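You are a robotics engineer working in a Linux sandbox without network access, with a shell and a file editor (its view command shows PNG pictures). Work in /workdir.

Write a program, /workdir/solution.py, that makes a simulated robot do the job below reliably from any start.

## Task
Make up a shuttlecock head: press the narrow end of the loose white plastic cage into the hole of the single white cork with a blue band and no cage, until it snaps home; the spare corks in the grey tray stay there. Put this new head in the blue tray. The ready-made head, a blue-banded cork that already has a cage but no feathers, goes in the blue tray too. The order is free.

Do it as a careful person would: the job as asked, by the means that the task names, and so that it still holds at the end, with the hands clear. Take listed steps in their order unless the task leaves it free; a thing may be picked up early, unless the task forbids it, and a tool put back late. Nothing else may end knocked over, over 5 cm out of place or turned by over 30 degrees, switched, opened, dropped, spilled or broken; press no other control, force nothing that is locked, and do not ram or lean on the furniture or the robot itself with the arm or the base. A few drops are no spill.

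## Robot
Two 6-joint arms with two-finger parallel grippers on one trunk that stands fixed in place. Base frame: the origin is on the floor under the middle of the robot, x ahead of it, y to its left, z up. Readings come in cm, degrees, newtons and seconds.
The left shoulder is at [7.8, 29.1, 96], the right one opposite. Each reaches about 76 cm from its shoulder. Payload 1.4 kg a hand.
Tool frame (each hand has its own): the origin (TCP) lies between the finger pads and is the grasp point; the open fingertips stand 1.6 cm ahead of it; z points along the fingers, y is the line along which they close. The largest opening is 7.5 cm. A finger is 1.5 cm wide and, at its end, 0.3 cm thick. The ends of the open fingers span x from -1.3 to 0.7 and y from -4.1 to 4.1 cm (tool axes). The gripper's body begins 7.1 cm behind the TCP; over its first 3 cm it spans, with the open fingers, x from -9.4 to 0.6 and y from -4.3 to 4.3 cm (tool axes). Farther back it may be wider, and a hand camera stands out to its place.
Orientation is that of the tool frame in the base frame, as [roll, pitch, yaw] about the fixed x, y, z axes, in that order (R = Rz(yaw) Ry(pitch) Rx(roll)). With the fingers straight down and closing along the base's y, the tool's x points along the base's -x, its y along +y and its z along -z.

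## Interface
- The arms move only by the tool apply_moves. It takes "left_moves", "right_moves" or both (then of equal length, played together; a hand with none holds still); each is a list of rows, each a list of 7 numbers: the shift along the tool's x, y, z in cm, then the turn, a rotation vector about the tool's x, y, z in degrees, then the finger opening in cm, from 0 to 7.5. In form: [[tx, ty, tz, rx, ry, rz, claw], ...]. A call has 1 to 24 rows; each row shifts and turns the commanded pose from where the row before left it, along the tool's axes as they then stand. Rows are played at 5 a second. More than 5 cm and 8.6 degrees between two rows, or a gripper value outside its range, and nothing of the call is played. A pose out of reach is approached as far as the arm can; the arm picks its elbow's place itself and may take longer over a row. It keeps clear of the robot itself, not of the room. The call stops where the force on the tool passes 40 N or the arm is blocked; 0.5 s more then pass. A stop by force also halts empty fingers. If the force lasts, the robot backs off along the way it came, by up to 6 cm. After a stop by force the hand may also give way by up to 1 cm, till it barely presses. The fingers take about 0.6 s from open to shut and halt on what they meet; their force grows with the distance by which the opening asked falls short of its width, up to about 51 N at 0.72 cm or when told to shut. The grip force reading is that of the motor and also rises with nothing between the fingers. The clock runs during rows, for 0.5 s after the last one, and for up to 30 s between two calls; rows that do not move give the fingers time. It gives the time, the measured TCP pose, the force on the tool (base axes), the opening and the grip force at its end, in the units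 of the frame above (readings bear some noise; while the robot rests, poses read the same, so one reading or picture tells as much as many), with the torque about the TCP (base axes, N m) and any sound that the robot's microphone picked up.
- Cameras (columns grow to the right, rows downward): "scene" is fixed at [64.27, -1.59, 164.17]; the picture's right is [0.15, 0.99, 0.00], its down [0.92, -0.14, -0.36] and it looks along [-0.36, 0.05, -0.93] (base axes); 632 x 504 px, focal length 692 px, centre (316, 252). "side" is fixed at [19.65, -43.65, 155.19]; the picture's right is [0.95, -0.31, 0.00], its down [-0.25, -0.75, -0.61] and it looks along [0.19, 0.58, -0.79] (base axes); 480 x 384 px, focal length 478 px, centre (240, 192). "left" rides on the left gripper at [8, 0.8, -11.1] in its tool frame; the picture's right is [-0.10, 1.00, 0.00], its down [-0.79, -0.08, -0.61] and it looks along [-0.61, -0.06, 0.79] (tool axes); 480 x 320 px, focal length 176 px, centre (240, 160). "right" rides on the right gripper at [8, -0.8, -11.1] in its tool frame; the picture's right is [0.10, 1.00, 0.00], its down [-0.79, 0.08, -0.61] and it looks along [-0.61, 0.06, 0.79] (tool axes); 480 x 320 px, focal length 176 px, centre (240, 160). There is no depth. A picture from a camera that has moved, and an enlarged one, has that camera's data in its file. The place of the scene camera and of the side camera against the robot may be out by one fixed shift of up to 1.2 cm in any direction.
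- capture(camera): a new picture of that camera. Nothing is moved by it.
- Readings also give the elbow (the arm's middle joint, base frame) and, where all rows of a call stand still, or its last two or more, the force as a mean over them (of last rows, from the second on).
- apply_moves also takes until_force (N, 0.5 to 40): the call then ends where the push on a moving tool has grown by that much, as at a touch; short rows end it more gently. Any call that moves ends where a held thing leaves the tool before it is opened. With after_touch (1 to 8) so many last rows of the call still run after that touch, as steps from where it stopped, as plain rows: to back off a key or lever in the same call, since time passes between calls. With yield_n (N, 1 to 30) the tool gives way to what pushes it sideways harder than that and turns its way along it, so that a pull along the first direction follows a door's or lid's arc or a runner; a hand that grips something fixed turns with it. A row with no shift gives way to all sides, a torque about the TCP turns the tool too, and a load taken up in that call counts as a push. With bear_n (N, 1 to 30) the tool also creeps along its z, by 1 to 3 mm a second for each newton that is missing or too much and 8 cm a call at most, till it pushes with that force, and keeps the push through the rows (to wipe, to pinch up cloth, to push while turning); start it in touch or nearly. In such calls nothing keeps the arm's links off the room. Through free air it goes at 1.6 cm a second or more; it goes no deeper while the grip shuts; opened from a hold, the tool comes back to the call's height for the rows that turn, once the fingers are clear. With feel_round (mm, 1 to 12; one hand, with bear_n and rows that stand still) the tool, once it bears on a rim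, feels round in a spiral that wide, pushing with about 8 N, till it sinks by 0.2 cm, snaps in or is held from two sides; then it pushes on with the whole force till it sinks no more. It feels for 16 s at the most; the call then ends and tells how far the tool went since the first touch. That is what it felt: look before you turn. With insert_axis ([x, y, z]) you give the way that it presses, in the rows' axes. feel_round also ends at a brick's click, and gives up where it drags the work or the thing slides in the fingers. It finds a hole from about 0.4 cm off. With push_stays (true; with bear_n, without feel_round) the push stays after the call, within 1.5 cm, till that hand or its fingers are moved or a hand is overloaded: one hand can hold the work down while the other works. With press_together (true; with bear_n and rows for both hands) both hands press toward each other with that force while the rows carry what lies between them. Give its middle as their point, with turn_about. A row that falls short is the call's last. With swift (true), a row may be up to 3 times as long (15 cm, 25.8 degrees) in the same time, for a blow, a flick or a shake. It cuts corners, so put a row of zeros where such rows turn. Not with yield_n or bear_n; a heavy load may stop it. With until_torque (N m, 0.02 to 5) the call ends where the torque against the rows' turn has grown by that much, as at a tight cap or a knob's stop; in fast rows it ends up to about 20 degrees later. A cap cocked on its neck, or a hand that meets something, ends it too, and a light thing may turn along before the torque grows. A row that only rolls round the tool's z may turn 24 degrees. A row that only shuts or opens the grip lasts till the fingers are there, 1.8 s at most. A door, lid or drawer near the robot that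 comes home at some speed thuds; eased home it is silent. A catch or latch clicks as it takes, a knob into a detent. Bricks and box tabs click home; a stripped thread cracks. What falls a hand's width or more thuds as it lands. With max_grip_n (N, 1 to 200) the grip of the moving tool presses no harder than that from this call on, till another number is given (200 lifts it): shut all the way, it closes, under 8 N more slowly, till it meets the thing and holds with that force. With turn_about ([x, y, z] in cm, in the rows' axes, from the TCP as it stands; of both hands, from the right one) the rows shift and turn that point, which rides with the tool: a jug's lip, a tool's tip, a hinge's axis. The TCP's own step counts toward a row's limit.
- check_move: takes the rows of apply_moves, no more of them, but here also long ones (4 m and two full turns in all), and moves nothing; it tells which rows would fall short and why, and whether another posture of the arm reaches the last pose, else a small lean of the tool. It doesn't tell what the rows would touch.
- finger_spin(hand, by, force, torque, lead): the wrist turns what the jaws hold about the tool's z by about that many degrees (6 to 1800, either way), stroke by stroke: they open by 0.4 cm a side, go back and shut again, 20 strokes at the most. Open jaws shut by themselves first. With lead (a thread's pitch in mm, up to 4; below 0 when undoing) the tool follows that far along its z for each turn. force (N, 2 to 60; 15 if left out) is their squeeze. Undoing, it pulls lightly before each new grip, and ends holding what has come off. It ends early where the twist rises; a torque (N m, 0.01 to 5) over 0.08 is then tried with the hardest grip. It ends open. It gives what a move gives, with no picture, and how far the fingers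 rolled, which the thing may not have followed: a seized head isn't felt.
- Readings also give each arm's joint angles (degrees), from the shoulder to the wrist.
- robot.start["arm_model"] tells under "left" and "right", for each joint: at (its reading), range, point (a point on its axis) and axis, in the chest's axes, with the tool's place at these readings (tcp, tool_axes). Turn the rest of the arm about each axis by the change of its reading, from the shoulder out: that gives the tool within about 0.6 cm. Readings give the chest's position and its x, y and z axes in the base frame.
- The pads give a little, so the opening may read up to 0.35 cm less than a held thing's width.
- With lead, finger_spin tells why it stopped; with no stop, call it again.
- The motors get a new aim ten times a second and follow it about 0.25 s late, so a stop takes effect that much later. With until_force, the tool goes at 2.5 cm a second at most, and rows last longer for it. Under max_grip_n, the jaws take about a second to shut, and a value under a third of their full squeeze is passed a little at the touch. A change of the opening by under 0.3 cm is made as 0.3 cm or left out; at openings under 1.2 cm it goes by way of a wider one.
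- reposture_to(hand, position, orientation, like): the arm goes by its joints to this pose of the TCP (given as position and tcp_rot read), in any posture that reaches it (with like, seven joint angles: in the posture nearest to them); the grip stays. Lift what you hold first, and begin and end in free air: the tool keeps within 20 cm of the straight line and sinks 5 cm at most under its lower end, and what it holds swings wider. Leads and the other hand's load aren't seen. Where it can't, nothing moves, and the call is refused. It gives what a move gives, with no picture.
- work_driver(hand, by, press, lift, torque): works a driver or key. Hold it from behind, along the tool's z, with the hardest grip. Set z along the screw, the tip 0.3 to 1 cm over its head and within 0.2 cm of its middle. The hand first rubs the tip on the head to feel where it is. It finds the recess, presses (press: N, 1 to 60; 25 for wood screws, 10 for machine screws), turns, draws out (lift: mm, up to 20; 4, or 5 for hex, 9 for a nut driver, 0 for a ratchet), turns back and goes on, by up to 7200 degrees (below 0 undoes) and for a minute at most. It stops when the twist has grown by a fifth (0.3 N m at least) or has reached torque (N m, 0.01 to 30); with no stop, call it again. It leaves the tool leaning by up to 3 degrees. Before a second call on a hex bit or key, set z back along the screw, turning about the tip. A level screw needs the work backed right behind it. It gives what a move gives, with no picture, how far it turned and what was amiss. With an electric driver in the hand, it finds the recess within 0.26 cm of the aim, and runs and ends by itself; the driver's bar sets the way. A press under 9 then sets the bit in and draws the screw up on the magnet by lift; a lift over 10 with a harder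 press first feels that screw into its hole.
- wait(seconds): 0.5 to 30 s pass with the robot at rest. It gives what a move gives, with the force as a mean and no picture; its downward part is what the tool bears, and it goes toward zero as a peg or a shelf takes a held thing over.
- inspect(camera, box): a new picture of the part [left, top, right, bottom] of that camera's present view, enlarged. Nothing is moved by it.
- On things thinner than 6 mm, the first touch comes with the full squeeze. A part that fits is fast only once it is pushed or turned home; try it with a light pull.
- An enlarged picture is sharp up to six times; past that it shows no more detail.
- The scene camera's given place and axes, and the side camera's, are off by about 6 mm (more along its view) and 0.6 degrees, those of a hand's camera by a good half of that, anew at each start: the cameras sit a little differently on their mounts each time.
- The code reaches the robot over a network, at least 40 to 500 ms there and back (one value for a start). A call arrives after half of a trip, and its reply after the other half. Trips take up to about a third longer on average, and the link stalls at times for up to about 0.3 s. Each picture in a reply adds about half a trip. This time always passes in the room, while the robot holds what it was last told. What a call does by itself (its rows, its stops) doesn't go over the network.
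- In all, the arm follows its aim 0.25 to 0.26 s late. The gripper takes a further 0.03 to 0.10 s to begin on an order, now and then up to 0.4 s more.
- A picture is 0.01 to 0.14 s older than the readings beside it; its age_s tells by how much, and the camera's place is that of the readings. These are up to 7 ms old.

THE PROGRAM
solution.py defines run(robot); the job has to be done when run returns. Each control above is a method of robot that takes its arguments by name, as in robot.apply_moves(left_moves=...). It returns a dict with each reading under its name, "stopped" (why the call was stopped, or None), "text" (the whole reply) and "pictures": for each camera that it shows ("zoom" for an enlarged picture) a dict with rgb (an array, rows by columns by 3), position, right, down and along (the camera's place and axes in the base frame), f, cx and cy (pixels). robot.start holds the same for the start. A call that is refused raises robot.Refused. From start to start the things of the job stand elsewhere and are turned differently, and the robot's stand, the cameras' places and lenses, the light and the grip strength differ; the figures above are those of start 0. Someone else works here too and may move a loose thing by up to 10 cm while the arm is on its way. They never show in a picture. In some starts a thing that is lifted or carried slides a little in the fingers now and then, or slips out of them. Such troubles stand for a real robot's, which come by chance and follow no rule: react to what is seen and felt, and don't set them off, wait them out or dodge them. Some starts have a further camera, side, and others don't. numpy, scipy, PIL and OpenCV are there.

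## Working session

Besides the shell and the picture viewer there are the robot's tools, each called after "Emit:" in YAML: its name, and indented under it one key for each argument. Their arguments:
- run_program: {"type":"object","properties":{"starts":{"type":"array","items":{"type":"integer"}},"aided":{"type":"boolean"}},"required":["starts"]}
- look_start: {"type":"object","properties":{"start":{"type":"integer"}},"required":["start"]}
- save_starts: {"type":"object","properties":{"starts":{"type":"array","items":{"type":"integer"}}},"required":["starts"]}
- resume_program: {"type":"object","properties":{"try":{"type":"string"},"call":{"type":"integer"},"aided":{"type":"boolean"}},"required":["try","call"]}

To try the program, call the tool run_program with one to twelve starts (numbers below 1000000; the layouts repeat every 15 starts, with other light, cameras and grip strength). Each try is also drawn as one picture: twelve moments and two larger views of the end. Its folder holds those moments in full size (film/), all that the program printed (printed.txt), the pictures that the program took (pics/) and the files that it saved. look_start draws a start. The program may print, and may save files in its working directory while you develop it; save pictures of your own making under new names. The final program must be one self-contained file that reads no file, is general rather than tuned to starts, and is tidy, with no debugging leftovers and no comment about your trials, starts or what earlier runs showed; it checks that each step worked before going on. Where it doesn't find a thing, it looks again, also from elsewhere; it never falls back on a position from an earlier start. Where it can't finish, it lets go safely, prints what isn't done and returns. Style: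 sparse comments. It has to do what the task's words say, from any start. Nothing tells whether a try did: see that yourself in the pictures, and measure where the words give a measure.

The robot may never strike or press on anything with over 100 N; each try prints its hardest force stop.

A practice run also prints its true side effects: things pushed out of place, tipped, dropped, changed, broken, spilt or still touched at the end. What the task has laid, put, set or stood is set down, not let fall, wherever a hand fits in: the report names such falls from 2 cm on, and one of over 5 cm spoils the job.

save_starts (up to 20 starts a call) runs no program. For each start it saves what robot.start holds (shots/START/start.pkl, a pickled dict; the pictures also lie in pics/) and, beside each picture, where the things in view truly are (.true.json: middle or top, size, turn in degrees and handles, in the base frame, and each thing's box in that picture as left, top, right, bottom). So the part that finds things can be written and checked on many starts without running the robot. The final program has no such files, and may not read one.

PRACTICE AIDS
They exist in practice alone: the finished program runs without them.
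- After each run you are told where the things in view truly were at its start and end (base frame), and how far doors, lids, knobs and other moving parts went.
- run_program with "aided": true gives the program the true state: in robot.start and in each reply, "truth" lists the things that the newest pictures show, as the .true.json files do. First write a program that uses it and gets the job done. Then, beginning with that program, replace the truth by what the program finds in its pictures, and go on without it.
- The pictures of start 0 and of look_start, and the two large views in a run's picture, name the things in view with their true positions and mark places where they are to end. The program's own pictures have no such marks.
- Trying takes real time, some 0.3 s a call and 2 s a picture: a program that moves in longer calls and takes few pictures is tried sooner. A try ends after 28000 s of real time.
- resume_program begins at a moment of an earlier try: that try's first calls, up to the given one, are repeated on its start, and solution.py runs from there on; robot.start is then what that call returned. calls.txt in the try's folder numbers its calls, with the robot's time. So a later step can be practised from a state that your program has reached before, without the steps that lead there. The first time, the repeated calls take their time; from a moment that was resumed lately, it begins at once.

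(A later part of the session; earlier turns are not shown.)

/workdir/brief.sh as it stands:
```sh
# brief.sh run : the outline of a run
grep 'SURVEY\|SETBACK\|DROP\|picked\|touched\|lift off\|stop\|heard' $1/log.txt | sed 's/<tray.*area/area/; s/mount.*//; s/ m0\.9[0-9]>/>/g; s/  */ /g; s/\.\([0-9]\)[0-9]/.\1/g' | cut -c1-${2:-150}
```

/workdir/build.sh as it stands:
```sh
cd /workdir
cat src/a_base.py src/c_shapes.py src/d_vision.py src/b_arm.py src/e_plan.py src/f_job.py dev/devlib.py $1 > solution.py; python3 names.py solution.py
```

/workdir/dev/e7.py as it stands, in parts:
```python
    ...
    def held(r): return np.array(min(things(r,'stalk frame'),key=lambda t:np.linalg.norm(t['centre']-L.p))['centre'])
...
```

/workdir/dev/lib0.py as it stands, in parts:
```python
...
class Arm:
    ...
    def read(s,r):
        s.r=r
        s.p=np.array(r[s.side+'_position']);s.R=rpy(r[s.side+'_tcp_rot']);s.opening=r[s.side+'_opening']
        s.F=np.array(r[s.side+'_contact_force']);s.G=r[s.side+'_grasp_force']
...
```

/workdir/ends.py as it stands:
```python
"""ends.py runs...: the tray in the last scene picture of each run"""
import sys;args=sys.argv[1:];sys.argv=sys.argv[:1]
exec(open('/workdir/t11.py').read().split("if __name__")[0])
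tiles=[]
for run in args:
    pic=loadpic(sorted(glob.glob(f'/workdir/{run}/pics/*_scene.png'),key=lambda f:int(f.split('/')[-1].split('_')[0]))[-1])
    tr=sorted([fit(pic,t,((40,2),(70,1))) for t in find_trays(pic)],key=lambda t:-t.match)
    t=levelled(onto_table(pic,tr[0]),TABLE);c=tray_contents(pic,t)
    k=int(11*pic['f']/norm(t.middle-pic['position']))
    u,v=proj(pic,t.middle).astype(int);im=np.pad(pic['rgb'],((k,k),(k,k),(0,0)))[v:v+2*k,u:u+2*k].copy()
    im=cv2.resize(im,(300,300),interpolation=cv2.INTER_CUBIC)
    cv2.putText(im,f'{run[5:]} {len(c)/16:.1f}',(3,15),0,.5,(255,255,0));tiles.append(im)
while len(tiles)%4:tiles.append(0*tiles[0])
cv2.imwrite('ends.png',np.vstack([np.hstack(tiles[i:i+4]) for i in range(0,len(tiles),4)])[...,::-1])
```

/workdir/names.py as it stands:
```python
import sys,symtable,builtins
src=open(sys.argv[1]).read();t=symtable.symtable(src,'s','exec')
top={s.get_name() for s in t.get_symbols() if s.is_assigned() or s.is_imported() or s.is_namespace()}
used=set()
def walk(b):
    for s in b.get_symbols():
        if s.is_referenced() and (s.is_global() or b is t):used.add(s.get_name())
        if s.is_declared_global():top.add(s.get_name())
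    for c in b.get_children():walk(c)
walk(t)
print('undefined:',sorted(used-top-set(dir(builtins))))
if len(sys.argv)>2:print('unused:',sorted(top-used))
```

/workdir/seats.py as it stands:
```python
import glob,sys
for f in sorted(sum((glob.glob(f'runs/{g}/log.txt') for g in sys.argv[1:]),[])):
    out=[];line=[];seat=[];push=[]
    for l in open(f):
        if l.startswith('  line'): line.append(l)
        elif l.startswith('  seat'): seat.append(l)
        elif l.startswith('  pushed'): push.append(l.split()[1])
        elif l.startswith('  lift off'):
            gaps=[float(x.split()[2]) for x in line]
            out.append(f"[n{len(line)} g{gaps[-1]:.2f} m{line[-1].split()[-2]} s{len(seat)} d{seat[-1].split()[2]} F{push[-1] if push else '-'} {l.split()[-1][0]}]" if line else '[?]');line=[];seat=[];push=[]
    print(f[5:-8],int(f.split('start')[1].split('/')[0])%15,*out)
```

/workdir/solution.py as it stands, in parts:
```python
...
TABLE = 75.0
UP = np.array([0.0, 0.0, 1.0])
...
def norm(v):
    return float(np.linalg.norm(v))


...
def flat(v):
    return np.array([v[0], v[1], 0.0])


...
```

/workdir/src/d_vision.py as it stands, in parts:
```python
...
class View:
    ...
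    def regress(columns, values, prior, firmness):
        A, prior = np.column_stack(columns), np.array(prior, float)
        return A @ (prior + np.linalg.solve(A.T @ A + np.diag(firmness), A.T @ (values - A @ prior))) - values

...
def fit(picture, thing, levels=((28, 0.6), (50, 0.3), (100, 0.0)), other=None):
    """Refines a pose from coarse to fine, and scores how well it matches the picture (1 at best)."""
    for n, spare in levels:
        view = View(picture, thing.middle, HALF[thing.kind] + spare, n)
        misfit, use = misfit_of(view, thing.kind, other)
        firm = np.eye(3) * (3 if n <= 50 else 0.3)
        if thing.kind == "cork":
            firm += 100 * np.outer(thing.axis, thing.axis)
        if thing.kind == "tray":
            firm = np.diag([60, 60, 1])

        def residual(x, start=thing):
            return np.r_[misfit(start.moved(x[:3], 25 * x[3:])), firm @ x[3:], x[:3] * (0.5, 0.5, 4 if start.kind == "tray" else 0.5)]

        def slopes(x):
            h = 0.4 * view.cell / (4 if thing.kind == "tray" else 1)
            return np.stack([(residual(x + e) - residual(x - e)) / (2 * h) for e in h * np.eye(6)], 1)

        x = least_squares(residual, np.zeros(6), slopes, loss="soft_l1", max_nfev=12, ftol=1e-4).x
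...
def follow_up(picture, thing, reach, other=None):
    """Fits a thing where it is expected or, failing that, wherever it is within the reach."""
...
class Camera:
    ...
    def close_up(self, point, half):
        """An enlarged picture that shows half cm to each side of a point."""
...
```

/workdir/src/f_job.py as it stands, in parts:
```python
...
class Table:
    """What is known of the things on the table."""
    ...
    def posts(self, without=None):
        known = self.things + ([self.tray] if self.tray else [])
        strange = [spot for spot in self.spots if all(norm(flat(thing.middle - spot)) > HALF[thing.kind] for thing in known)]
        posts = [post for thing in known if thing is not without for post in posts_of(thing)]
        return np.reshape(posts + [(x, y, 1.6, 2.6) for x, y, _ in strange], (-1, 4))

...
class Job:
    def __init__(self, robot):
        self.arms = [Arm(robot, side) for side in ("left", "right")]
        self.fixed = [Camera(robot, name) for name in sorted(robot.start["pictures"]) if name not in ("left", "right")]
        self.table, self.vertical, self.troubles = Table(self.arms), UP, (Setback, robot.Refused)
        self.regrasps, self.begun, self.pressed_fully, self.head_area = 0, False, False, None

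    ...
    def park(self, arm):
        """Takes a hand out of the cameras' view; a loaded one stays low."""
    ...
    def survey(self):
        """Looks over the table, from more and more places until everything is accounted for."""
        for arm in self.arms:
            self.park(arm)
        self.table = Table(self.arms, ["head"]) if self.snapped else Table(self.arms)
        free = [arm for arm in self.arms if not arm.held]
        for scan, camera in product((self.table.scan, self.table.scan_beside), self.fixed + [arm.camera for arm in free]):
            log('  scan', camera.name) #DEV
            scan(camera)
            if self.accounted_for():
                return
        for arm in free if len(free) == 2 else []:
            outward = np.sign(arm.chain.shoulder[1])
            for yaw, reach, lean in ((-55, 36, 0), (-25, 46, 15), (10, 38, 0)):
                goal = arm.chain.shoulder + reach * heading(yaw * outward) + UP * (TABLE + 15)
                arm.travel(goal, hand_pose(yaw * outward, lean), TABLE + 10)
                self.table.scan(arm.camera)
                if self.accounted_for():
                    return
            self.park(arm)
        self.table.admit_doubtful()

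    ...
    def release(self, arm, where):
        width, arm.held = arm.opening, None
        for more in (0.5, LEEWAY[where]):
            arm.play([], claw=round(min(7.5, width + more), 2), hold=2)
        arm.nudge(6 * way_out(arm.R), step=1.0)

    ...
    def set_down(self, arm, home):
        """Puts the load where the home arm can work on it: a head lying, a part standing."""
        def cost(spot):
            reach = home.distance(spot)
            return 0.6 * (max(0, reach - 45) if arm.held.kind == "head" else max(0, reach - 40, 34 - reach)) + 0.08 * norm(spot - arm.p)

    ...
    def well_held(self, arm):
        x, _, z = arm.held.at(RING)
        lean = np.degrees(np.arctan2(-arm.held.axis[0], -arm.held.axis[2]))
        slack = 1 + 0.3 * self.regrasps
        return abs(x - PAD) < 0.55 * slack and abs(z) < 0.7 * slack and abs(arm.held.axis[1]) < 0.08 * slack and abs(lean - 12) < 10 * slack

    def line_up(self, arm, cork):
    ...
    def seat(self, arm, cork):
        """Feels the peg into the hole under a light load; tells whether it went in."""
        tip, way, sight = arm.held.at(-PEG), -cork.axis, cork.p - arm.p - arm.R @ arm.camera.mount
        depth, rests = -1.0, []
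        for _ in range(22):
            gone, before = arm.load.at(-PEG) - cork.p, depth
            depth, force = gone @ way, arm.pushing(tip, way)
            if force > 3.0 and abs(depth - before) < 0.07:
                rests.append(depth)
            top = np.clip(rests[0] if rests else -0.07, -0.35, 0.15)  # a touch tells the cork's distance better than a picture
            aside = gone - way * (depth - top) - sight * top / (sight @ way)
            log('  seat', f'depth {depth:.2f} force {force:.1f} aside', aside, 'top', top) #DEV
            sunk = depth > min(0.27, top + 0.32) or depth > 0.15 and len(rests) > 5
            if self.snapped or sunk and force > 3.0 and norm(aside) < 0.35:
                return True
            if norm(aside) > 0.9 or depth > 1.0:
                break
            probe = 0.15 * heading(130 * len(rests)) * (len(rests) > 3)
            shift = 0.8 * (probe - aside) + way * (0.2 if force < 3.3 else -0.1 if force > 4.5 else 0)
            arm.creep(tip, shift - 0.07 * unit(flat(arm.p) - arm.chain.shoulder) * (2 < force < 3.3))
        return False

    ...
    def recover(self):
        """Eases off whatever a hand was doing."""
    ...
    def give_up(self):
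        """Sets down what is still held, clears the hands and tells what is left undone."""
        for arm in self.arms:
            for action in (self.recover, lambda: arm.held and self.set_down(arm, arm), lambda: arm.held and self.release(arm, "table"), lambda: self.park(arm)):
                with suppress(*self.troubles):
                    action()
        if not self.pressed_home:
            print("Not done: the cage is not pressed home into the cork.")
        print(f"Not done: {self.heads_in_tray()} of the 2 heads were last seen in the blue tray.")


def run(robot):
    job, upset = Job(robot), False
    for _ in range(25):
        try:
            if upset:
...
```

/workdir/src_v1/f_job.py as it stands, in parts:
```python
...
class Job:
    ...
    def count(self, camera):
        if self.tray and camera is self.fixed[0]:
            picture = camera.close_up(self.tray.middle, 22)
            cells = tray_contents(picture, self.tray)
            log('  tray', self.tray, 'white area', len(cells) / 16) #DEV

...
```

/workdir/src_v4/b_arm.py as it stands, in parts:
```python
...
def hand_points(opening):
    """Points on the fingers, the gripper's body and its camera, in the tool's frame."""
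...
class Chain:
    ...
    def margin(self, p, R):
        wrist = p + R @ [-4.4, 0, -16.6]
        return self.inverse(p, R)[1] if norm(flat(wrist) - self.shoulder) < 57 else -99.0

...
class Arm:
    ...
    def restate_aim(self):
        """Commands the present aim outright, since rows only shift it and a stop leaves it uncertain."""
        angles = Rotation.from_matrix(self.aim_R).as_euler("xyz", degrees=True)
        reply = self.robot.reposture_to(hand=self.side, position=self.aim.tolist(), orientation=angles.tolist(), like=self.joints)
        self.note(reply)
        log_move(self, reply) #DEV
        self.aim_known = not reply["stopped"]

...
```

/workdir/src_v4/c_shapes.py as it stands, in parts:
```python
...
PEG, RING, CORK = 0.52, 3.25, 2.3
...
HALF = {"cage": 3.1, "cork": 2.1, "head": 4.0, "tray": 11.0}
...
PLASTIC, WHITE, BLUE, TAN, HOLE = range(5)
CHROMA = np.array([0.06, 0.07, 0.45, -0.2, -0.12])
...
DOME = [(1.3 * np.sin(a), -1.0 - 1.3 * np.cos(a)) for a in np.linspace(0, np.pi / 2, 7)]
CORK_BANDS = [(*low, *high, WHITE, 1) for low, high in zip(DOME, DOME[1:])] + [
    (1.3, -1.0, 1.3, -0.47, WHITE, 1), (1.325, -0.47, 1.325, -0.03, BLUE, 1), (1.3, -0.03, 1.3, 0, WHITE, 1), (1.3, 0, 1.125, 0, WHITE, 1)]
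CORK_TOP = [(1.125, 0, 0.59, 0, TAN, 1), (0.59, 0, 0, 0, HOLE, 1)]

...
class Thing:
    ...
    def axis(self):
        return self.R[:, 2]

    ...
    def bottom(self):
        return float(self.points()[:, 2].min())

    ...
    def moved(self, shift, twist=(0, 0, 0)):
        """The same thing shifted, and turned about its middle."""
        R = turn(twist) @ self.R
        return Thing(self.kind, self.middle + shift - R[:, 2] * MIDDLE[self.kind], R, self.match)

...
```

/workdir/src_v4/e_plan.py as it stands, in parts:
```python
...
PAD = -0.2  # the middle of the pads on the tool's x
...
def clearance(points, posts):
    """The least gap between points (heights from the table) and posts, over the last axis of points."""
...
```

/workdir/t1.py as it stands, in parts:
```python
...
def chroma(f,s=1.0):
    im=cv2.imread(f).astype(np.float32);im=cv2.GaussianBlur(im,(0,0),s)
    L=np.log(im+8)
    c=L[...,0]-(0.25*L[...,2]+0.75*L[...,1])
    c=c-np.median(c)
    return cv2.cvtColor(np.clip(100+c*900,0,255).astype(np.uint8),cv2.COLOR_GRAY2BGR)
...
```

```bash
cd /workdir; python3 seats.py '029_*'; for r in runs/029_*; do echo == $r; grep -E 'SETBACK|^  seat' $r/log.txt | cut -c1-100; done | head -150
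```

```text
029_start30017 2 [n10 g0.35 m0.85 s16 d0.34 F23 T]
029_start3002 2 [n12 g0.40 m0.86 s10 d0.35 F20 T]
029_start3008 8 [n6 g0.51 m0.93 s8 d0.43 F20 T]
029_start3013 13 [n5 g0.54 m0.77 s16 d0.25 F- F] [n8 g0.56 m0.79 s12 d0.51 F20 T]
029_start41234 14 [n7 g0.60 m0.87 s8 d0.39 F20 T]
029_start74567 2 [n7 g0.51 m0.86 s7 d0.23 F17 T]
== runs/029_start30017
  seat depth -0.35 force 0.0 aside [ 0.08 -0.03  0.  ] top -0.07
  seat depth -0.33 force 0.7 aside [ 0.19 -0.16 -0.  ] top -0.07
  seat depth -0.18 force 0.9 aside [-0.03 -0.12 -0.  ] top -0.07
  seat depth -0.12 force 1.4 aside [ 0.01 -0.14 -0.  ] top -0.07
  seat depth -0.11 force 2.1 aside [ 0.06 -0.19 -0.  ] top -0.07
  seat depth -0.07 force 2.7 aside [ 0.11 -0.15 -0.  ] top -0.07
  seat depth -0.06 force 3.4 aside [ 0.13 -0.14 -0.  ] top -0.06
  seat depth -0.08 force 3.5 aside [ 0.1  -0.03  0.  ] top -0.06
  seat depth -0.08 force 3.5 aside [ 0.05 -0.07 -0.  ] top -0.06
  seat depth -0.07 force 3.5 aside [ 0.03 -0.06 -0.  ] top -0.06
  seat depth -0.07 force 3.5 aside [-0.03 -0.09 -0.  ] top -0.06
  seat depth -0.06 force 3.4 aside [-0.05  0.01 -0.  ] top -0.06
  seat depth 0.26 force 2.3 aside [-0.23  0.38  0.  ] top -0.06
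  seat depth 0.33 force 2.8 aside [-0.26  0.29  0.  ] top -0.06
  seat depth 0.35 force 3.5 aside [-0.19  0.3   0.  ] top -0.06
  seat depth 0.34 force 3.6 aside [-0.2   0.19  0.  ] top -0.06
== runs/029_start3002
  seat depth -0.40 force -0.7 aside [0.   0.01 0.  ] top -0.07
  seat depth -0.36 force -0.0 aside [0.   0.01 0.  ] top -0.07
  seat depth -0.34 force 0.7 aside [-0.11  0.12 -0.  ] top -0.07
  seat depth -0.17 force 0.8 aside [-0.03  0.02 -0.  ] top -0.07
  seat depth -0.02 force 1.0 aside [-0.02  0.02 -0.  ] top -0.07
  seat depth 0.10 force 1.3 aside [ 0.02 -0.04 -0.  ] top -0.07
  seat depth 0.13 force 1.9 aside [ 0.21 -0.19  0.  ] top -0.07
  seat depth 0.35 force 1.8 aside [ 0.14 -0.12  0.  ] top -0.07
  seat depth 0.35 force 2.6 aside [ 0.13 -0.12  0.  ] top -0.07
  seat depth 0.35 force 3.3 aside [-0.01 -0.   -0.  ] top 0.15
== runs/029_start3008
  seat depth -0.51 force 1.5 aside [ 0.02 -0.04  0.  ] top -0.07
  seat depth -0.34 force 1.7 aside [ 0.14 -0.01  0.  ] top -0.07
  seat depth -0.18 force 1.8 aside [ 0.08  0.01 -0.  ] top -0.07
  seat depth -0.02 force 2.1 aside [-0.06 -0.02  0.  ] top -0.07
  seat depth -0.02 force 3.0 aside [-0.03  0.06 -0.  ] top -0.02
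  seat depth 0.40 force 2.0 aside [-0.1   0.11 -0.  ] top -0.02
  seat depth 0.42 force 2.9 aside [-0.13  0.06 -0.  ] top -0.02
  seat depth 0.43 force 3.8 aside [-0.08  0.08 -0.  ] top -0.02
== runs/029_start3013
  seat depth -0.54 force -0.8 aside [ 0.03 -0.02  0.  ] top -0.07
  seat depth -0.52 force -0.0 aside [ 0.05 -0.04  0.  ] top -0.07
  seat depth -0.48 force 0.6 aside [ 0.1  -0.14  0.01] top -0.07
  seat depth -0.48 force 1.5 aside [-0.08 -0.19  0.  ] top -0.07
  seat depth -0.22 force 1.2 aside [-0.16  0.01 -0.01] top -0.07
  seat depth -0.11 force 1.6 aside [-0.11  0.06 -0.01] top -0.07
  seat depth 0.06 force 1.7 aside [-0.16 -0.02 -0.01] top -0.07
  seat depth 0.09 force 2.4 aside [ 0.   -0.02  0.  ] top -0.07
  seat depth 0.12 force 3.1 aside [-0.1   0.06 -0.01] top 0.12
  seat depth 0.14 force 3.8 aside [-0.06  0.06 -0.  ] top 0.12
  seat depth 0.13 force 3.9 aside [ 0.01 -0.05  0.  ] top 0.12
  seat depth 0.14 force 3.8 aside [ 0.04 -0.07  0.  ] top 0.12
  seat depth 0.16 force 3.7 aside [ 0.12 -0.2   0.01] top 0.12
  seat depth 0.25 force 3.4 aside [ 0.11 -0.34  0.01] top 0.12
  seat depth 0.24 force 3.4 aside [ 0.11 -0.34  0.01] top 0.12
  seat depth 0.25 force 3.4 aside [ 0.23 -0.17  0.01] top 0.12
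  seat depth -0.56 force 1.9 aside [ 0.1  -0.01  0.  ] top -0.07
  seat depth -0.24 force 1.4 aside [ 0.    0.04 -0.  ] top -0.07
  seat depth -0.07 force 1.5 aside [-0.07  0.03 -0.  ] top -0.07
  seat depth 0.05 force 1.9 aside [-0.02  0.   -0.  ] top -0.07
  seat depth 0.08 force 2.6 aside [0.01 0.01 0.  ] top -0.07
  seat depth 0.06 force 3.5 aside [ 0.03  0.07 -0.  ] top 0.06
  seat depth 0.09 force 3.3 aside [ 0.08 -0.02  0.  ] top 0.06
  seat depth 0.09 force 3.3 aside [ 0.08 -0.02  0.  ] top 0.06
  seat depth 0.10 force 3.3 aside [ 0.18 -0.14  0.01] top 0.06
  seat depth 0.13 force 4.0 aside [ 0.15 -0.13  0.01] top 0.06
  seat depth 0.50 force 2.5 aside [-0.11  0.12 -0.01] top 0.06
  seat depth 0.51 force 3.3 aside [-0.09  0.1  -0.01] top 0.06
== runs/029_start41234
  seat depth -0.60 force 2.6 aside [-0.05 -0.03  0.  ] top -0.07
  seat depth -0.38 force 2.5 aside [ 0.01 -0.03 -0.  ] top -0.07
  seat depth -0.29 force 2.9 aside [ 0.09 -0.06 -0.  ] top -0.07
  seat depth -0.01 force 2.6 aside [-0.11  0.13  0.  ] top -0.07
  seat depth 0.29 force 2.2 aside [-0.21  0.13  0.01] top -0.07
  seat depth 0.35 force 3.0 aside [-0.23  0.12  0.01] top -0.07
  seat depth 0.37 force 3.9 aside [-0.34  0.21  0.01] top 0.15
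  seat depth 0.39 force 3.8 aside [-0.09  0.06  0.  ] top 0.15
== runs/029_start74567
  seat depth -0.51 force 2.1 aside [ 0.05 -0.07 -0.  ] top -0.07
  seat depth -0.30 force 2.0 aside [-0.06 -0.03 -0.  ] top -0.07
  seat depth -0.24 force 2.6 aside [ 0.01 -0.04 -0.  ] top -0.07
  seat depth -0.18 force 3.1 aside [-0.01 -0.15 -0.  ] top -0.18
  seat depth -0.09 force 3.6 aside [ 0.04 -0.03  0.  ] top -0.18
  seat depth 0.06 force 3.1 aside [-0.16  0.14  0.  ] top -0.18
  seat depth 0.23 force 3.2 aside [-0.08  0.12  0.  ] top -0.18
```

```bash
cd /workdir && bash brief.sh runs/029_start41234 | cut -c1-220; python3 ends.py runs/029_*
```

```text
SURVEY <head [57.6 6.8 76.5] t80 y84> <cork [46.6 0.9 76.5] t2 y80> <cage [45.2 8.9 77.1] t0 y159> area 0.0
 picked; level 75.0 
 touched True above nominal 0.0
SURVEY <head [42. -6.3 76.5] t81 y50> <cork [46.6 0.9 76.5] t1 y81> <cage [45.2 8.9 77.1] t0 y-169> area 0.0
 picked; level 75.0 
 touched True above nominal -0.1
SURVEY <cork [46.6 0.9 76.5] t2 y66> <cage [45.2 8.9 77.1] t0 y151> area 14.2
 picked; level 75.1 
 touched True above nominal -0.6
SURVEY <cork [36.8 11.4 76.5] t2 y114> <cage [45.2 8.9 77.1] t0 y132> area 14.2
 picked; level 74.9 
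 [247.6] l p[36.1 13. 80.6] lag[ 0.7 -0.3 0.6] Fz1.5 o3.7 ['heard: snap']
 lift off <head [ 0.3 -0.0 2.6] t166 y-180> True
 touched True above nominal 0.7
SURVEY <head [41.9 -1.4 76.5] t80 y50> area 14.0
 picked; level 74.9 
 touched True above nominal 1.0
SURVEY area 29.6
```

View /workdir/v/ends.png

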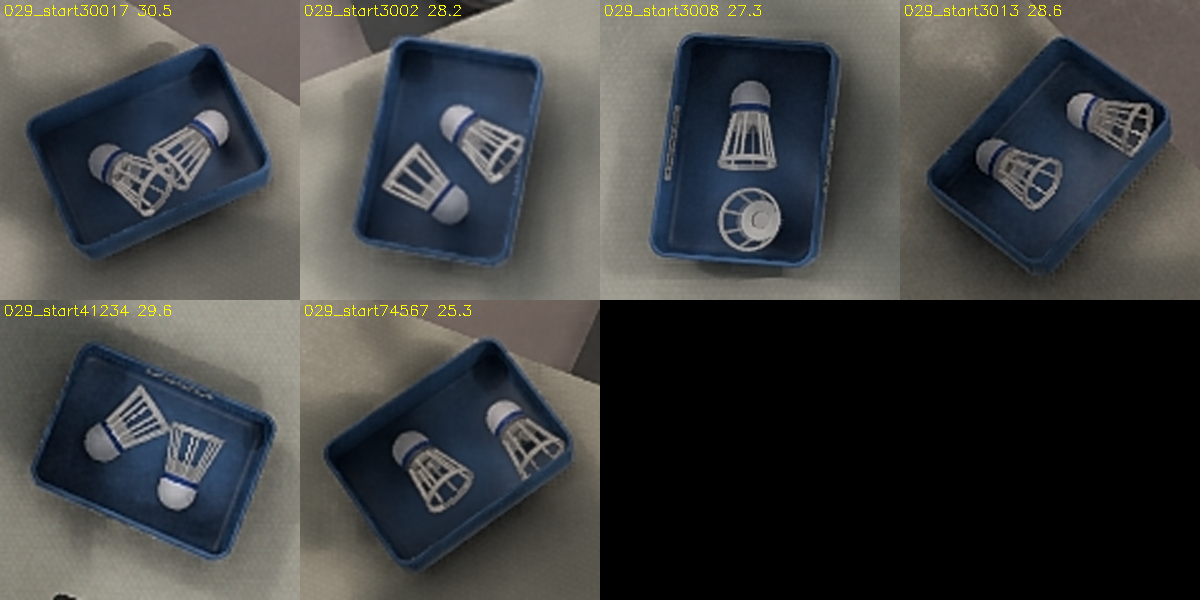

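```bash
cd /workdir && grep -n -A48 'tray plan' runs/029_start41234/log.txt | tail -52 | cut -c1-170; ls runs/029_start41234 runs/029_start41234/film
```

```text
337-      pic
338-  track <head [41.4  -1.81 76.66] t84 y49 m0.98> shift [ 0.58  0.21 -0.18]
339-    [292.6] r p[42.46 -0.3  80.27] lag[-0.03 -0.27  0.  ] Fz0.1 o5.74  
340-    [293.8] r p[43.05  0.11 78.89] lag[ 0.15 -0.01  0.61] Fz1.1 o5.74  
341-      pic
342-  track <head [41.57 -1.8  76.59] t84 y49 m0.98> shift [ 0.16  0.01 -0.08]
343-    [295.4] r p[43.08  0.03 77.13] lag[0.21 0.18 0.73] Fz0.6 o5.74  
344-    [296.2] r p[42.91 -0.14 76.65] lag[0.07 0.13 0.34] Fz1.3 o5.74  
345-    [297.0] r p[42.96 -0.17 76.68] lag[0.03 0.1  0.12] Fz2.3 o5.74  
346-    [297.8] r p[42.94 -0.17 76.67] lag[-0.05  0.08 -0.12] Fz-0.5 o5.74  
347-    [300.6] r p[42.95 -0.16 76.68] lag[-0.04  0.09 -0.11] Fz-0.1 o3.82  
348-  picked; level 74.94 mount [array([ 0.44, -0.22, -0.09])]
349-    [301.6] r p[42.7  -0.39 78.34] lag[-0.29 -0.14 -1.05] Fz-2.9 o3.82  
350-      pic
--
352:  tray plan (array([ 43.38, -24.56,  78.88]), array([  9.59, -39.9 ,   3.49]), np.float64(0.7754000791062587))
353-    [307.2] r p[42.82 -0.32 81.18] lag[-0.17 -0.07 -1.04] Fz-1.4 o3.82  
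354-    [311.4] r p[ 43.47 -24.54  83.92] lag[ 0.09  0.02 -0.26] Fz-0.8 o3.82  
355-      pic
356-  tray by hand <tray [ 46.07 -25.13  74.59] t8 y125 m0.93> shift [-0.02  1.38 -2.33]
357-    [312.9] r p[ 43.92 -23.24  81.28] lag[ 0.27 -0.13  0.23] Fz2.8 o3.82  
358-      pic
359-  tray by hand <tray [ 46.75 -25.29  74.29] t6 y128 m0.91> shift [ 0.49 -0.18 -0.31]
360-    [314.0] r p[ 43.8  -23.26  81.01] lag[-0.14 -0.13 -0.04] Fz1.3 o3.82  
361-    [314.8] r p[ 44.17 -23.22  81.2 ] lag[-0.14 -0.08 -0.05] Fz0.6 o3.82  
362-    [316.4] r p[ 44.7  -23.14  77.91] lag[0.23 0.06 0.11] Fz2.9 o3.82  
363-    [317.4] r p[ 44.76 -23.11  77.73] lag[0.29 0.09 0.19] Fz2.8 o3.82  
364-    [318.2] r p[ 44.89 -23.13  77.63] lag[0.45 0.08 0.34] Fz3.5 o3.82  
365-    [319.1] r p[ 44.98 -23.11  77.53] lag[0.63 0.11 0.5 ] Fz3.9 o3.82  
366-    [319.9] r p[ 45.05 -23.21  77.5 ] lag[0.84 0.02 0.73] Fz4.6 o3.82  
367-    [320.7] r p[ 45.16 -23.11  77.38] lag[1.12 0.09 0.87] Fz3.2 o3.82  
368-    [321.5] r p[ 45.2  -23.1   77.29] lag[1.39 0.11 1.05] Fz3.3 o3.82  
369-  touched True above nominal 1.05
370-    [322.7] r p[ 44.98 -23.19  77.28] lag[1.18 0.02 0.44] Fz-3.1 o3.82  
371-    [323.9] r p[ 44.43 -23.18  76.99] lag[0.63 0.03 0.15] Fz-1.2 o4.32  
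372-    [325.1] r p[ 44.41 -23.21  76.97] lag[ 0.61 -0.    0.13] Fz-1.6 o5.02  
373-    [327.1] r p[ 43.61 -23.87  82.14] lag[-0.28  0.14 -0.65] Fz-3.3 o5.02  
374-    [328.2] r p[ 43.73 -24.2   84.27] lag[-0.19  0.1  -0.71] Fz-2.6 o5.02  
375-    [332.0] r p[ 30.63 -41.19  96.44] lag[ 0.18  0.22 -0.56] Fz-1.8 o7.49  
376-  scan scene
377-      pic
378-      pic
379-  candidate <head [ 70.5  -20.52  77.8 ] t112 y179 m0.26>
380-      pic
381-  candidate <head [ 62.75 -29.46  77.85] t23 y1 m0.27>
382-      pic
383-  candidate <head [55.68 39.82 77.57] t41 y34 m0.22>
384-      pic
385-  candidate <head [66.94 -0.63 77.13] t60 y14 m0.31>
386-      pic
387-  candidate <head [54.73 46.81 77.9 ] t19 y-109 m0.50>
388-SURVEY <tray [ 45.82 -26.57  77.  ] t0 y128 m0.96> area 29.62
runs/029_start41234:
calls.txt
film
film.png
log.txt
pics
printed.txt
solution.py

runs/029_start41234/film:
00_0s.png
01_16s.png
02_40s.png
03_64s.png
04_86s.png
05_109s.png
06_124s.png
07_163s.png
08_195s.png
09_243s.png
10_295s.png
11_337s.png
```

```bash
cd /workdir && python3 - <<'E'
s=open('src/f_job.py').read()
s=s.replace("""            top = np.clip(rests[0] if rests else -0.07, -0.35, 0.15)  # a touch tells the cork's distance better than a picture
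""","""            top = max(rests[0], -0.35) if rests and rests[0] < 0.17 else -0.07  # a touch beats the picture's sense of distance
""")
s=s.replace("sunk = depth > min(0.27, top + 0.32) or depth > 0.15 and len(rests) > 5","sunk = depth > top + 0.32 or len(rests) > 5 and min(rests) > 0.17")
open('src/f_job.py','w').write(s)
E
cat > final.sh <<'E'
cd /workdir
python3 - <<'P'
import re
parts=[open(f'src/{n}.py').read() for n in 'a_base c_shapes d_vision b_arm e_plan f_job'.split()]
text='\n\n\n'.join('\n'.join(l for l in p.strip('\n').split('\n') if not l.rstrip().endswith('#DEV')) for p in parts)+'\n'
open('solution.py','w').write(text)
P
python3 names.py solution.py all
grep -n -E 'log\(|log_|finish\(|DEV|truth|open\(' solution.py
wc solution.py; awk 'length>130{n++} END{print n" lines over 130"}' solution.py; awk '{if(length>m)m=length} END{print "longest "m}' solution.py
E
bash final.sh; python3 -m pyflakes solution.py 2>&1 | head; python3 -m pycodestyle --max-line-length=140 solution.py 2>&1 | head -20; awk 'length>125{print NR": "length}' solution.py | wc -l
```

```text
undefined: []
unused: ['run']
 1415  8637 67938 solution.py
9 lines over 130
longest 160
python3.13: No module named pyflakes
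python3.13: No module named pycodestyle
17
```

```bash
cd /workdir && awk 'length>124{print NR": "$0}' solution.py; grep -n -B3 -A1 '^# -----' solution.py | cut -c1-100 | head -60
```

```text
89:     (1.3, -1.0, 1.3, -0.47, WHITE, 1), (1.325, -0.47, 1.325, -0.03, BLUE, 1), (1.3, -0.03, 1.3, 0, WHITE, 1), (1.3, 0, 1.125, 0, WHITE, 1)]
102:         rings.append(np.stack(np.broadcast_arrays(r * c, r * s, z, k * (z1 - z0) * c, k * (z1 - z0) * s, k * (r0 - r1), 0, paint), 1))
263:         area = (np.where(paint == PLASTIC, np.abs(facing), np.maximum(facing, 0)) + samples[:, 6]) * (self.f / local[:, 2]) ** 2
307:             return regress([cover[:, PLASTIC], one, u, v], view.chroma[use], [CHROMA[PLASTIC], 0, 0, 0], [view.n ** 2 / 50, .1, .1, .1]) / 0.01
328:             return np.r_[misfit(start.moved(x[:3], 25 * x[3:])), firm @ x[3:], x[:3] * (0.5, 0.5, 4 if start.kind == "tray" else 0.5)]
453:     masks = [cv2.morphologyEx((plan.chroma > 0.25).astype(np.uint8), cv2.MORPH_CLOSE, np.ones((15, 15))) for plan in (rim, foot)]
519:             now = {**now, **dict(zip(("right", "down", "along"), self.mount_axes @ self.arm.R.T)), "position": self.arm.p + self.arm.R @ self.mount}
631:             rows = [[*map(float, R0.T @ (p - p0)), *map(float, turn_of(R0.T @ R)), self.claw] for (p0, R0), (p, R) in zip(part, part[1:])]
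642:         reply = self.robot.reposture_to(hand=self.side, position=self.aim.tolist(), orientation=angles.tolist(), like=self.joints)
724: GRIP = {"cork": (-0.55, 2.65), "cage": (RING, 3.85), "head": (RING - 0.1, 3.85)}  # the place on the axis, and the width there
808:             options.append((cost(R) + 2 * grasp.depth + 4 * abs(across[2]) + sideways / 150 + 3 * max(0, 1.5 - gap), p, R, grasp))
877:         strange = [spot for spot in self.spots if all(norm(flat(thing.middle - spot)) > HALF[thing.kind] for thing in known)]
1006:         seen = follow_up(arm.camera.close_up(thing.middle, 8.5), thing.moved(UP * (arm.level - thing.bottom())), 4.5, arm.load)
1142:             return 0.6 * (max(0, reach - 45) if arm.held.kind == "head" else max(0, reach - 40, 34 - reach)) + 0.08 * norm(spot - arm.p)
1211:             if arm.chain.margin(p, R) > 10 and clearance(hand_points(4.0) @ R.T + p - UP * TABLE, self.table.posts(cork)) > 0.5:
1219:         return abs(x - PAD) < 0.55 * slack and abs(z) < 0.7 * slack and abs(arm.held.axis[1]) < 0.08 * slack and abs(lean - 12) < 10 * slack
1256:             top = max(rests[0], -0.35) if rests and rests[0] < 0.17 else -0.07  # a touch beats the picture's sense of distance
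1394:             for action in (self.recover, lambda: arm.held and self.set_down(arm, arm), lambda: arm.held and self.release(arm, "table"), lambda: self.park(arm)):
22-    """A step did not work; the job is taken up again from a fresh look."""
23-
24-
25:# ---------------------------------------------------------------- geometry
26-
--
69-    return turn([0, 0, yaw]) @ turn([0, -lean, 0]) @ turn([bank, 0, 0]) @ FINGERS_DOWN
70-
71-
72:# ---------------------------------------------------------------- shapes
73-# A part's origin is where cork and cage meet; its z runs from the cork to the cage's wide end.
--
186-        return Thing(self.kind, R @ self.p + p, R @ self.R, self.match)
187-
188-
189:# ---------------------------------------------------------------- pictures
190-# Everything is told by its blue-to-yellow tint against the table, which shadows leave alone.
--
531-        return self.corrected(reply["pictures"]["zoom"])
532-
533-
534:# ---------------------------------------------------------------- arms
535-
--
719-        self.follow([self.chain.forward(q + force * each)[:2] for force in forces], step)
720-
721-
722:# ---------------------------------------------------------------- planning
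723-
--
844-    return best_in_reach(arm, options, 5.0 if tray else 2.5)
845-
846-
847:# ---------------------------------------------------------------- the job
848-
```

```bash
cd /workdir && cp -r src src_v5 && python3 - <<'E'
def sub(f,a,b):
    s=open(f).read();assert s.count(a)==1,(f,a,s.count(a));open(f,'w').write(s.replace(a,b))
f='src/c_shapes.py'
sub(f,"""CORK_BANDS = [(*low, *high, WHITE, 1) for low, high in zip(DOME, DOME[1:])] + [
    (1.3, -1.0, 1.3, -0.47, WHITE, 1), (1.325, -0.47, 1.325, -0.03, BLUE, 1), (1.3, -0.03, 1.3, 0, WHITE, 1), (1.3, 0, 1.125, 0, WHITE, 1)]
""","""CORK_BANDS = [*((*low, *high, WHITE, 1) for low, high in zip(DOME, DOME[1:])), (1.3, -1.0, 1.3, -0.47, WHITE, 1),
              (1.325, -0.47, 1.325, -0.03, BLUE, 1), (1.3, -0.03, 1.3, 0, WHITE, 1), (1.3, 0, 1.125, 0, WHITE, 1)]
""")
sub(f,"""        rings.append(np.stack(np.broadcast_arrays(r * c, r * s, z, k * (z1 - z0) * c, k * (z1 - z0) * s, k * (r0 - r1), 0, paint), 1))
""","""        normal = k * (z1 - z0) * c, k * (z1 - z0) * s, k * (r0 - r1)
        rings.append(np.stack(np.broadcast_arrays(r * c, r * s, z, *normal, 0, paint), 1))
""")
f='src/d_vision.py'
sub(f,"""        area = (np.where(paint == PLASTIC, np.abs(facing), np.maximum(facing, 0)) + samples[:, 6]) * (self.f / local[:, 2]) ** 2
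""","""        shown = np.where(paint == PLASTIC, np.abs(facing), np.maximum(facing, 0)) + samples[:, 6]
        area = shown * (self.f / local[:, 2]) ** 2
""")
sub(f,"""            return regress([cover[:, PLASTIC], one, u, v], view.chroma[use], [CHROMA[PLASTIC], 0, 0, 0], [view.n ** 2 / 50, .1, .1, .1]) / 0.01
""","""            return regress([cover[:, PLASTIC], one, u, v], view.chroma[use],
                           [CHROMA[PLASTIC], 0, 0, 0], [view.n ** 2 / 50, 0.1, 0.1, 0.1]) / 0.01
""")
sub(f,"""        firm = np.eye(3) * (3 if n <= 50 else 0.3)
""","""        firm, anchor = np.eye(3) * (3 if n <= 50 else 0.3), (0.5, 0.5, 0.5)
""")
sub(f,"""            firm = np.diag([60, 60, 1])
""","""            firm, anchor = np.diag([60, 60, 1]), (0.5, 0.5, 4)
""")
sub(f,"""x[:3] * (0.5, 0.5, 4 if start.kind == "tray" else 0.5)]""","x[:3] * anchor]")
sub(f,"""    masks = [cv2.morphologyEx((plan.chroma > 0.25).astype(np.uint8), cv2.MORPH_CLOSE, np.ones((15, 15))) for plan in (rim, foot)]
""","""    masks = [cv2.morphologyEx((plan.chroma > 0.25).astype(np.uint8), cv2.MORPH_CLOSE, np.ones((15, 15)))
             for plan in (rim, foot)]
""")
sub(f,"""            now = {**now, **dict(zip(("right", "down", "along"), self.mount_axes @ self.arm.R.T)), "position": self.arm.p + self.arm.R @ self.mount}
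""","""            axes = dict(zip(("right", "down", "along"), self.mount_axes @ self.arm.R.T))
            now = {**now, **axes, "position": self.arm.p + self.arm.R @ self.mount}
""")
f='src/b_arm.py'
sub(f,"""self.claw] for (p0, R0), (p, R) in zip(part, part[1:])]
""","""self.claw]
                    for (p0, R0), (p, R) in zip(part, part[1:])]
""")
sub(f,"""        angles = Rotation.from_matrix(self.aim_R).as_euler("xyz", degrees=True)
        reply = self.robot.reposture_to(hand=self.side, position=self.aim.tolist(), orientation=angles.tolist(), like=self.joints)
""","""        angles = Rotation.from_matrix(self.aim_R).as_euler("xyz", degrees=True).tolist()
        reply = self.robot.reposture_to(hand=self.side, position=self.aim.tolist(), orientation=angles, like=self.joints)
""")
f='src/e_plan.py'
sub(f,"""(RING - 0.1, 3.85)}  # the place on the axis, and the width there""","""(RING - 0.1, 3.85)}  # place on the axis, width""")
sub(f,"""            options.append((cost(R) + 2 * grasp.depth + 4 * abs(across[2]) + sideways / 150 + 3 * max(0, 1.5 - gap), p, R, grasp))
""","""            total = cost(R) + 2 * grasp.depth + 4 * abs(across[2]) + sideways / 150 + 3 * max(0, 1.5 - gap)
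            options.append((total, p, R, grasp))
""")
f='src/f_job.py'
sub(f,"""        strange = [spot for spot in self.spots if all(norm(flat(thing.middle - spot)) > HALF[thing.kind] for thing in known)]
""","""        strange = [spot for spot in self.spots
                   if all(norm(flat(thing.middle - spot)) > HALF[thing.kind] for thing in known)]
""")
sub(f,"""        seen = follow_up(arm.camera.close_up(thing.middle, 8.5), thing.moved(UP * (arm.level - thing.bottom())), 4.5, arm.load)
""","""        expected = thing.moved(UP * (arm.level - thing.bottom()))
        seen = follow_up(arm.camera.close_up(thing.middle, 8.5), expected, 4.5, arm.load)
""")
sub(f,"""            return 0.6 * (max(0, reach - 45) if arm.held.kind == "head" else max(0, reach - 40, 34 - reach)) + 0.08 * norm(spot - arm.p)
""","""            awkward = max(0, reach - 45) if arm.held.kind == "head" else max(0, reach - 40, 34 - reach)
            return 0.6 * awkward + 0.08 * norm(spot - arm.p)
""")
sub(f,"""            if arm.chain.margin(p, R) > 10 and clearance(hand_points(4.0) @ R.T + p - UP * TABLE, self.table.posts(cork)) > 0.5:
""","""            hand = hand_points(4.0) @ R.T + p - UP * TABLE
            if arm.chain.margin(p, R) > 10 and clearance(hand, self.table.posts(cork)) > 0.5:
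""")
sub(f,"""        slack = 1 + 0.3 * self.regrasps
        return abs(x - PAD) < 0.55 * slack and abs(z) < 0.7 * slack and abs(arm.held.axis[1]) < 0.08 * slack and abs(lean - 12) < 10 * slack
""","""        errors = np.abs([x - PAD, z, arm.held.axis[1], lean - 12]) / (0.55, 0.7, 0.08, 10)
        return errors.max() < 1 + 0.3 * self.regrasps
""")
sub(f,"""            top = max(rests[0], -0.35) if rests and rests[0] < 0.17 else -0.07  # a touch beats the picture's sense of distance
""","""            # Where the peg first rests, it shows how far along the line of sight the cork's top really is.
            top = max(rests[0], -0.35) if rests and rests[0] < 0.17 else -0.07
""")
sub(f,"""        for arm in self.arms:
            for action in (self.recover, lambda: arm.held and self.set_down(arm, arm), lambda: arm.held and self.release(arm, "table"), lambda: self.park(arm)):
                with suppress(*self.troubles):
                    action()
""","""        with suppress(*self.troubles):
            self.recover()
        for arm in self.arms:
            with suppress(*self.troubles):
                if arm.held:
                    self.set_down(arm, arm)
            with suppress(*self.troubles):
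                if arm.held:
                    self.release(arm, "table")
                self.park(arm)
""")
sub(f,"""        self.table, self.vertical, self.troubles = Table(self.arms), UP, (Setback, robot.Refused)
""","""        self.table, self.vertical, self.troubles = Table(self.arms), UP, (Setback, robot.Refused, ValueError)
""")
E
bash final.sh;  awk 'length>122{print NR": "$0}' solution.py; bash build.sh
```

```text
undefined: []
unused: ['run']
 1433  8649 68324 solution.py
 lines over 130
longest 124
271:                             np.tile(area, 4) * np.r_[(1 - u) * (1 - v), u * (1 - v), (1 - u) * v, u * v], 5 * (n + 2) ** 2)
747:     parts = {"cork": [(-1, 1.4)], "cage": [(0.5, 1.4), (2.6, 2.0)], "head": [(-1, 1.4), (0.8, 1.4), (2.6, 2.0)]}[thing.kind]
763:     return 1.5 + max([0.3] + [h for x, y, r, h in posts if np.hypot(*(way - (x, y)).T).min() < r + 5 + 0.08 * norm(b - a)])
undefined: []
```

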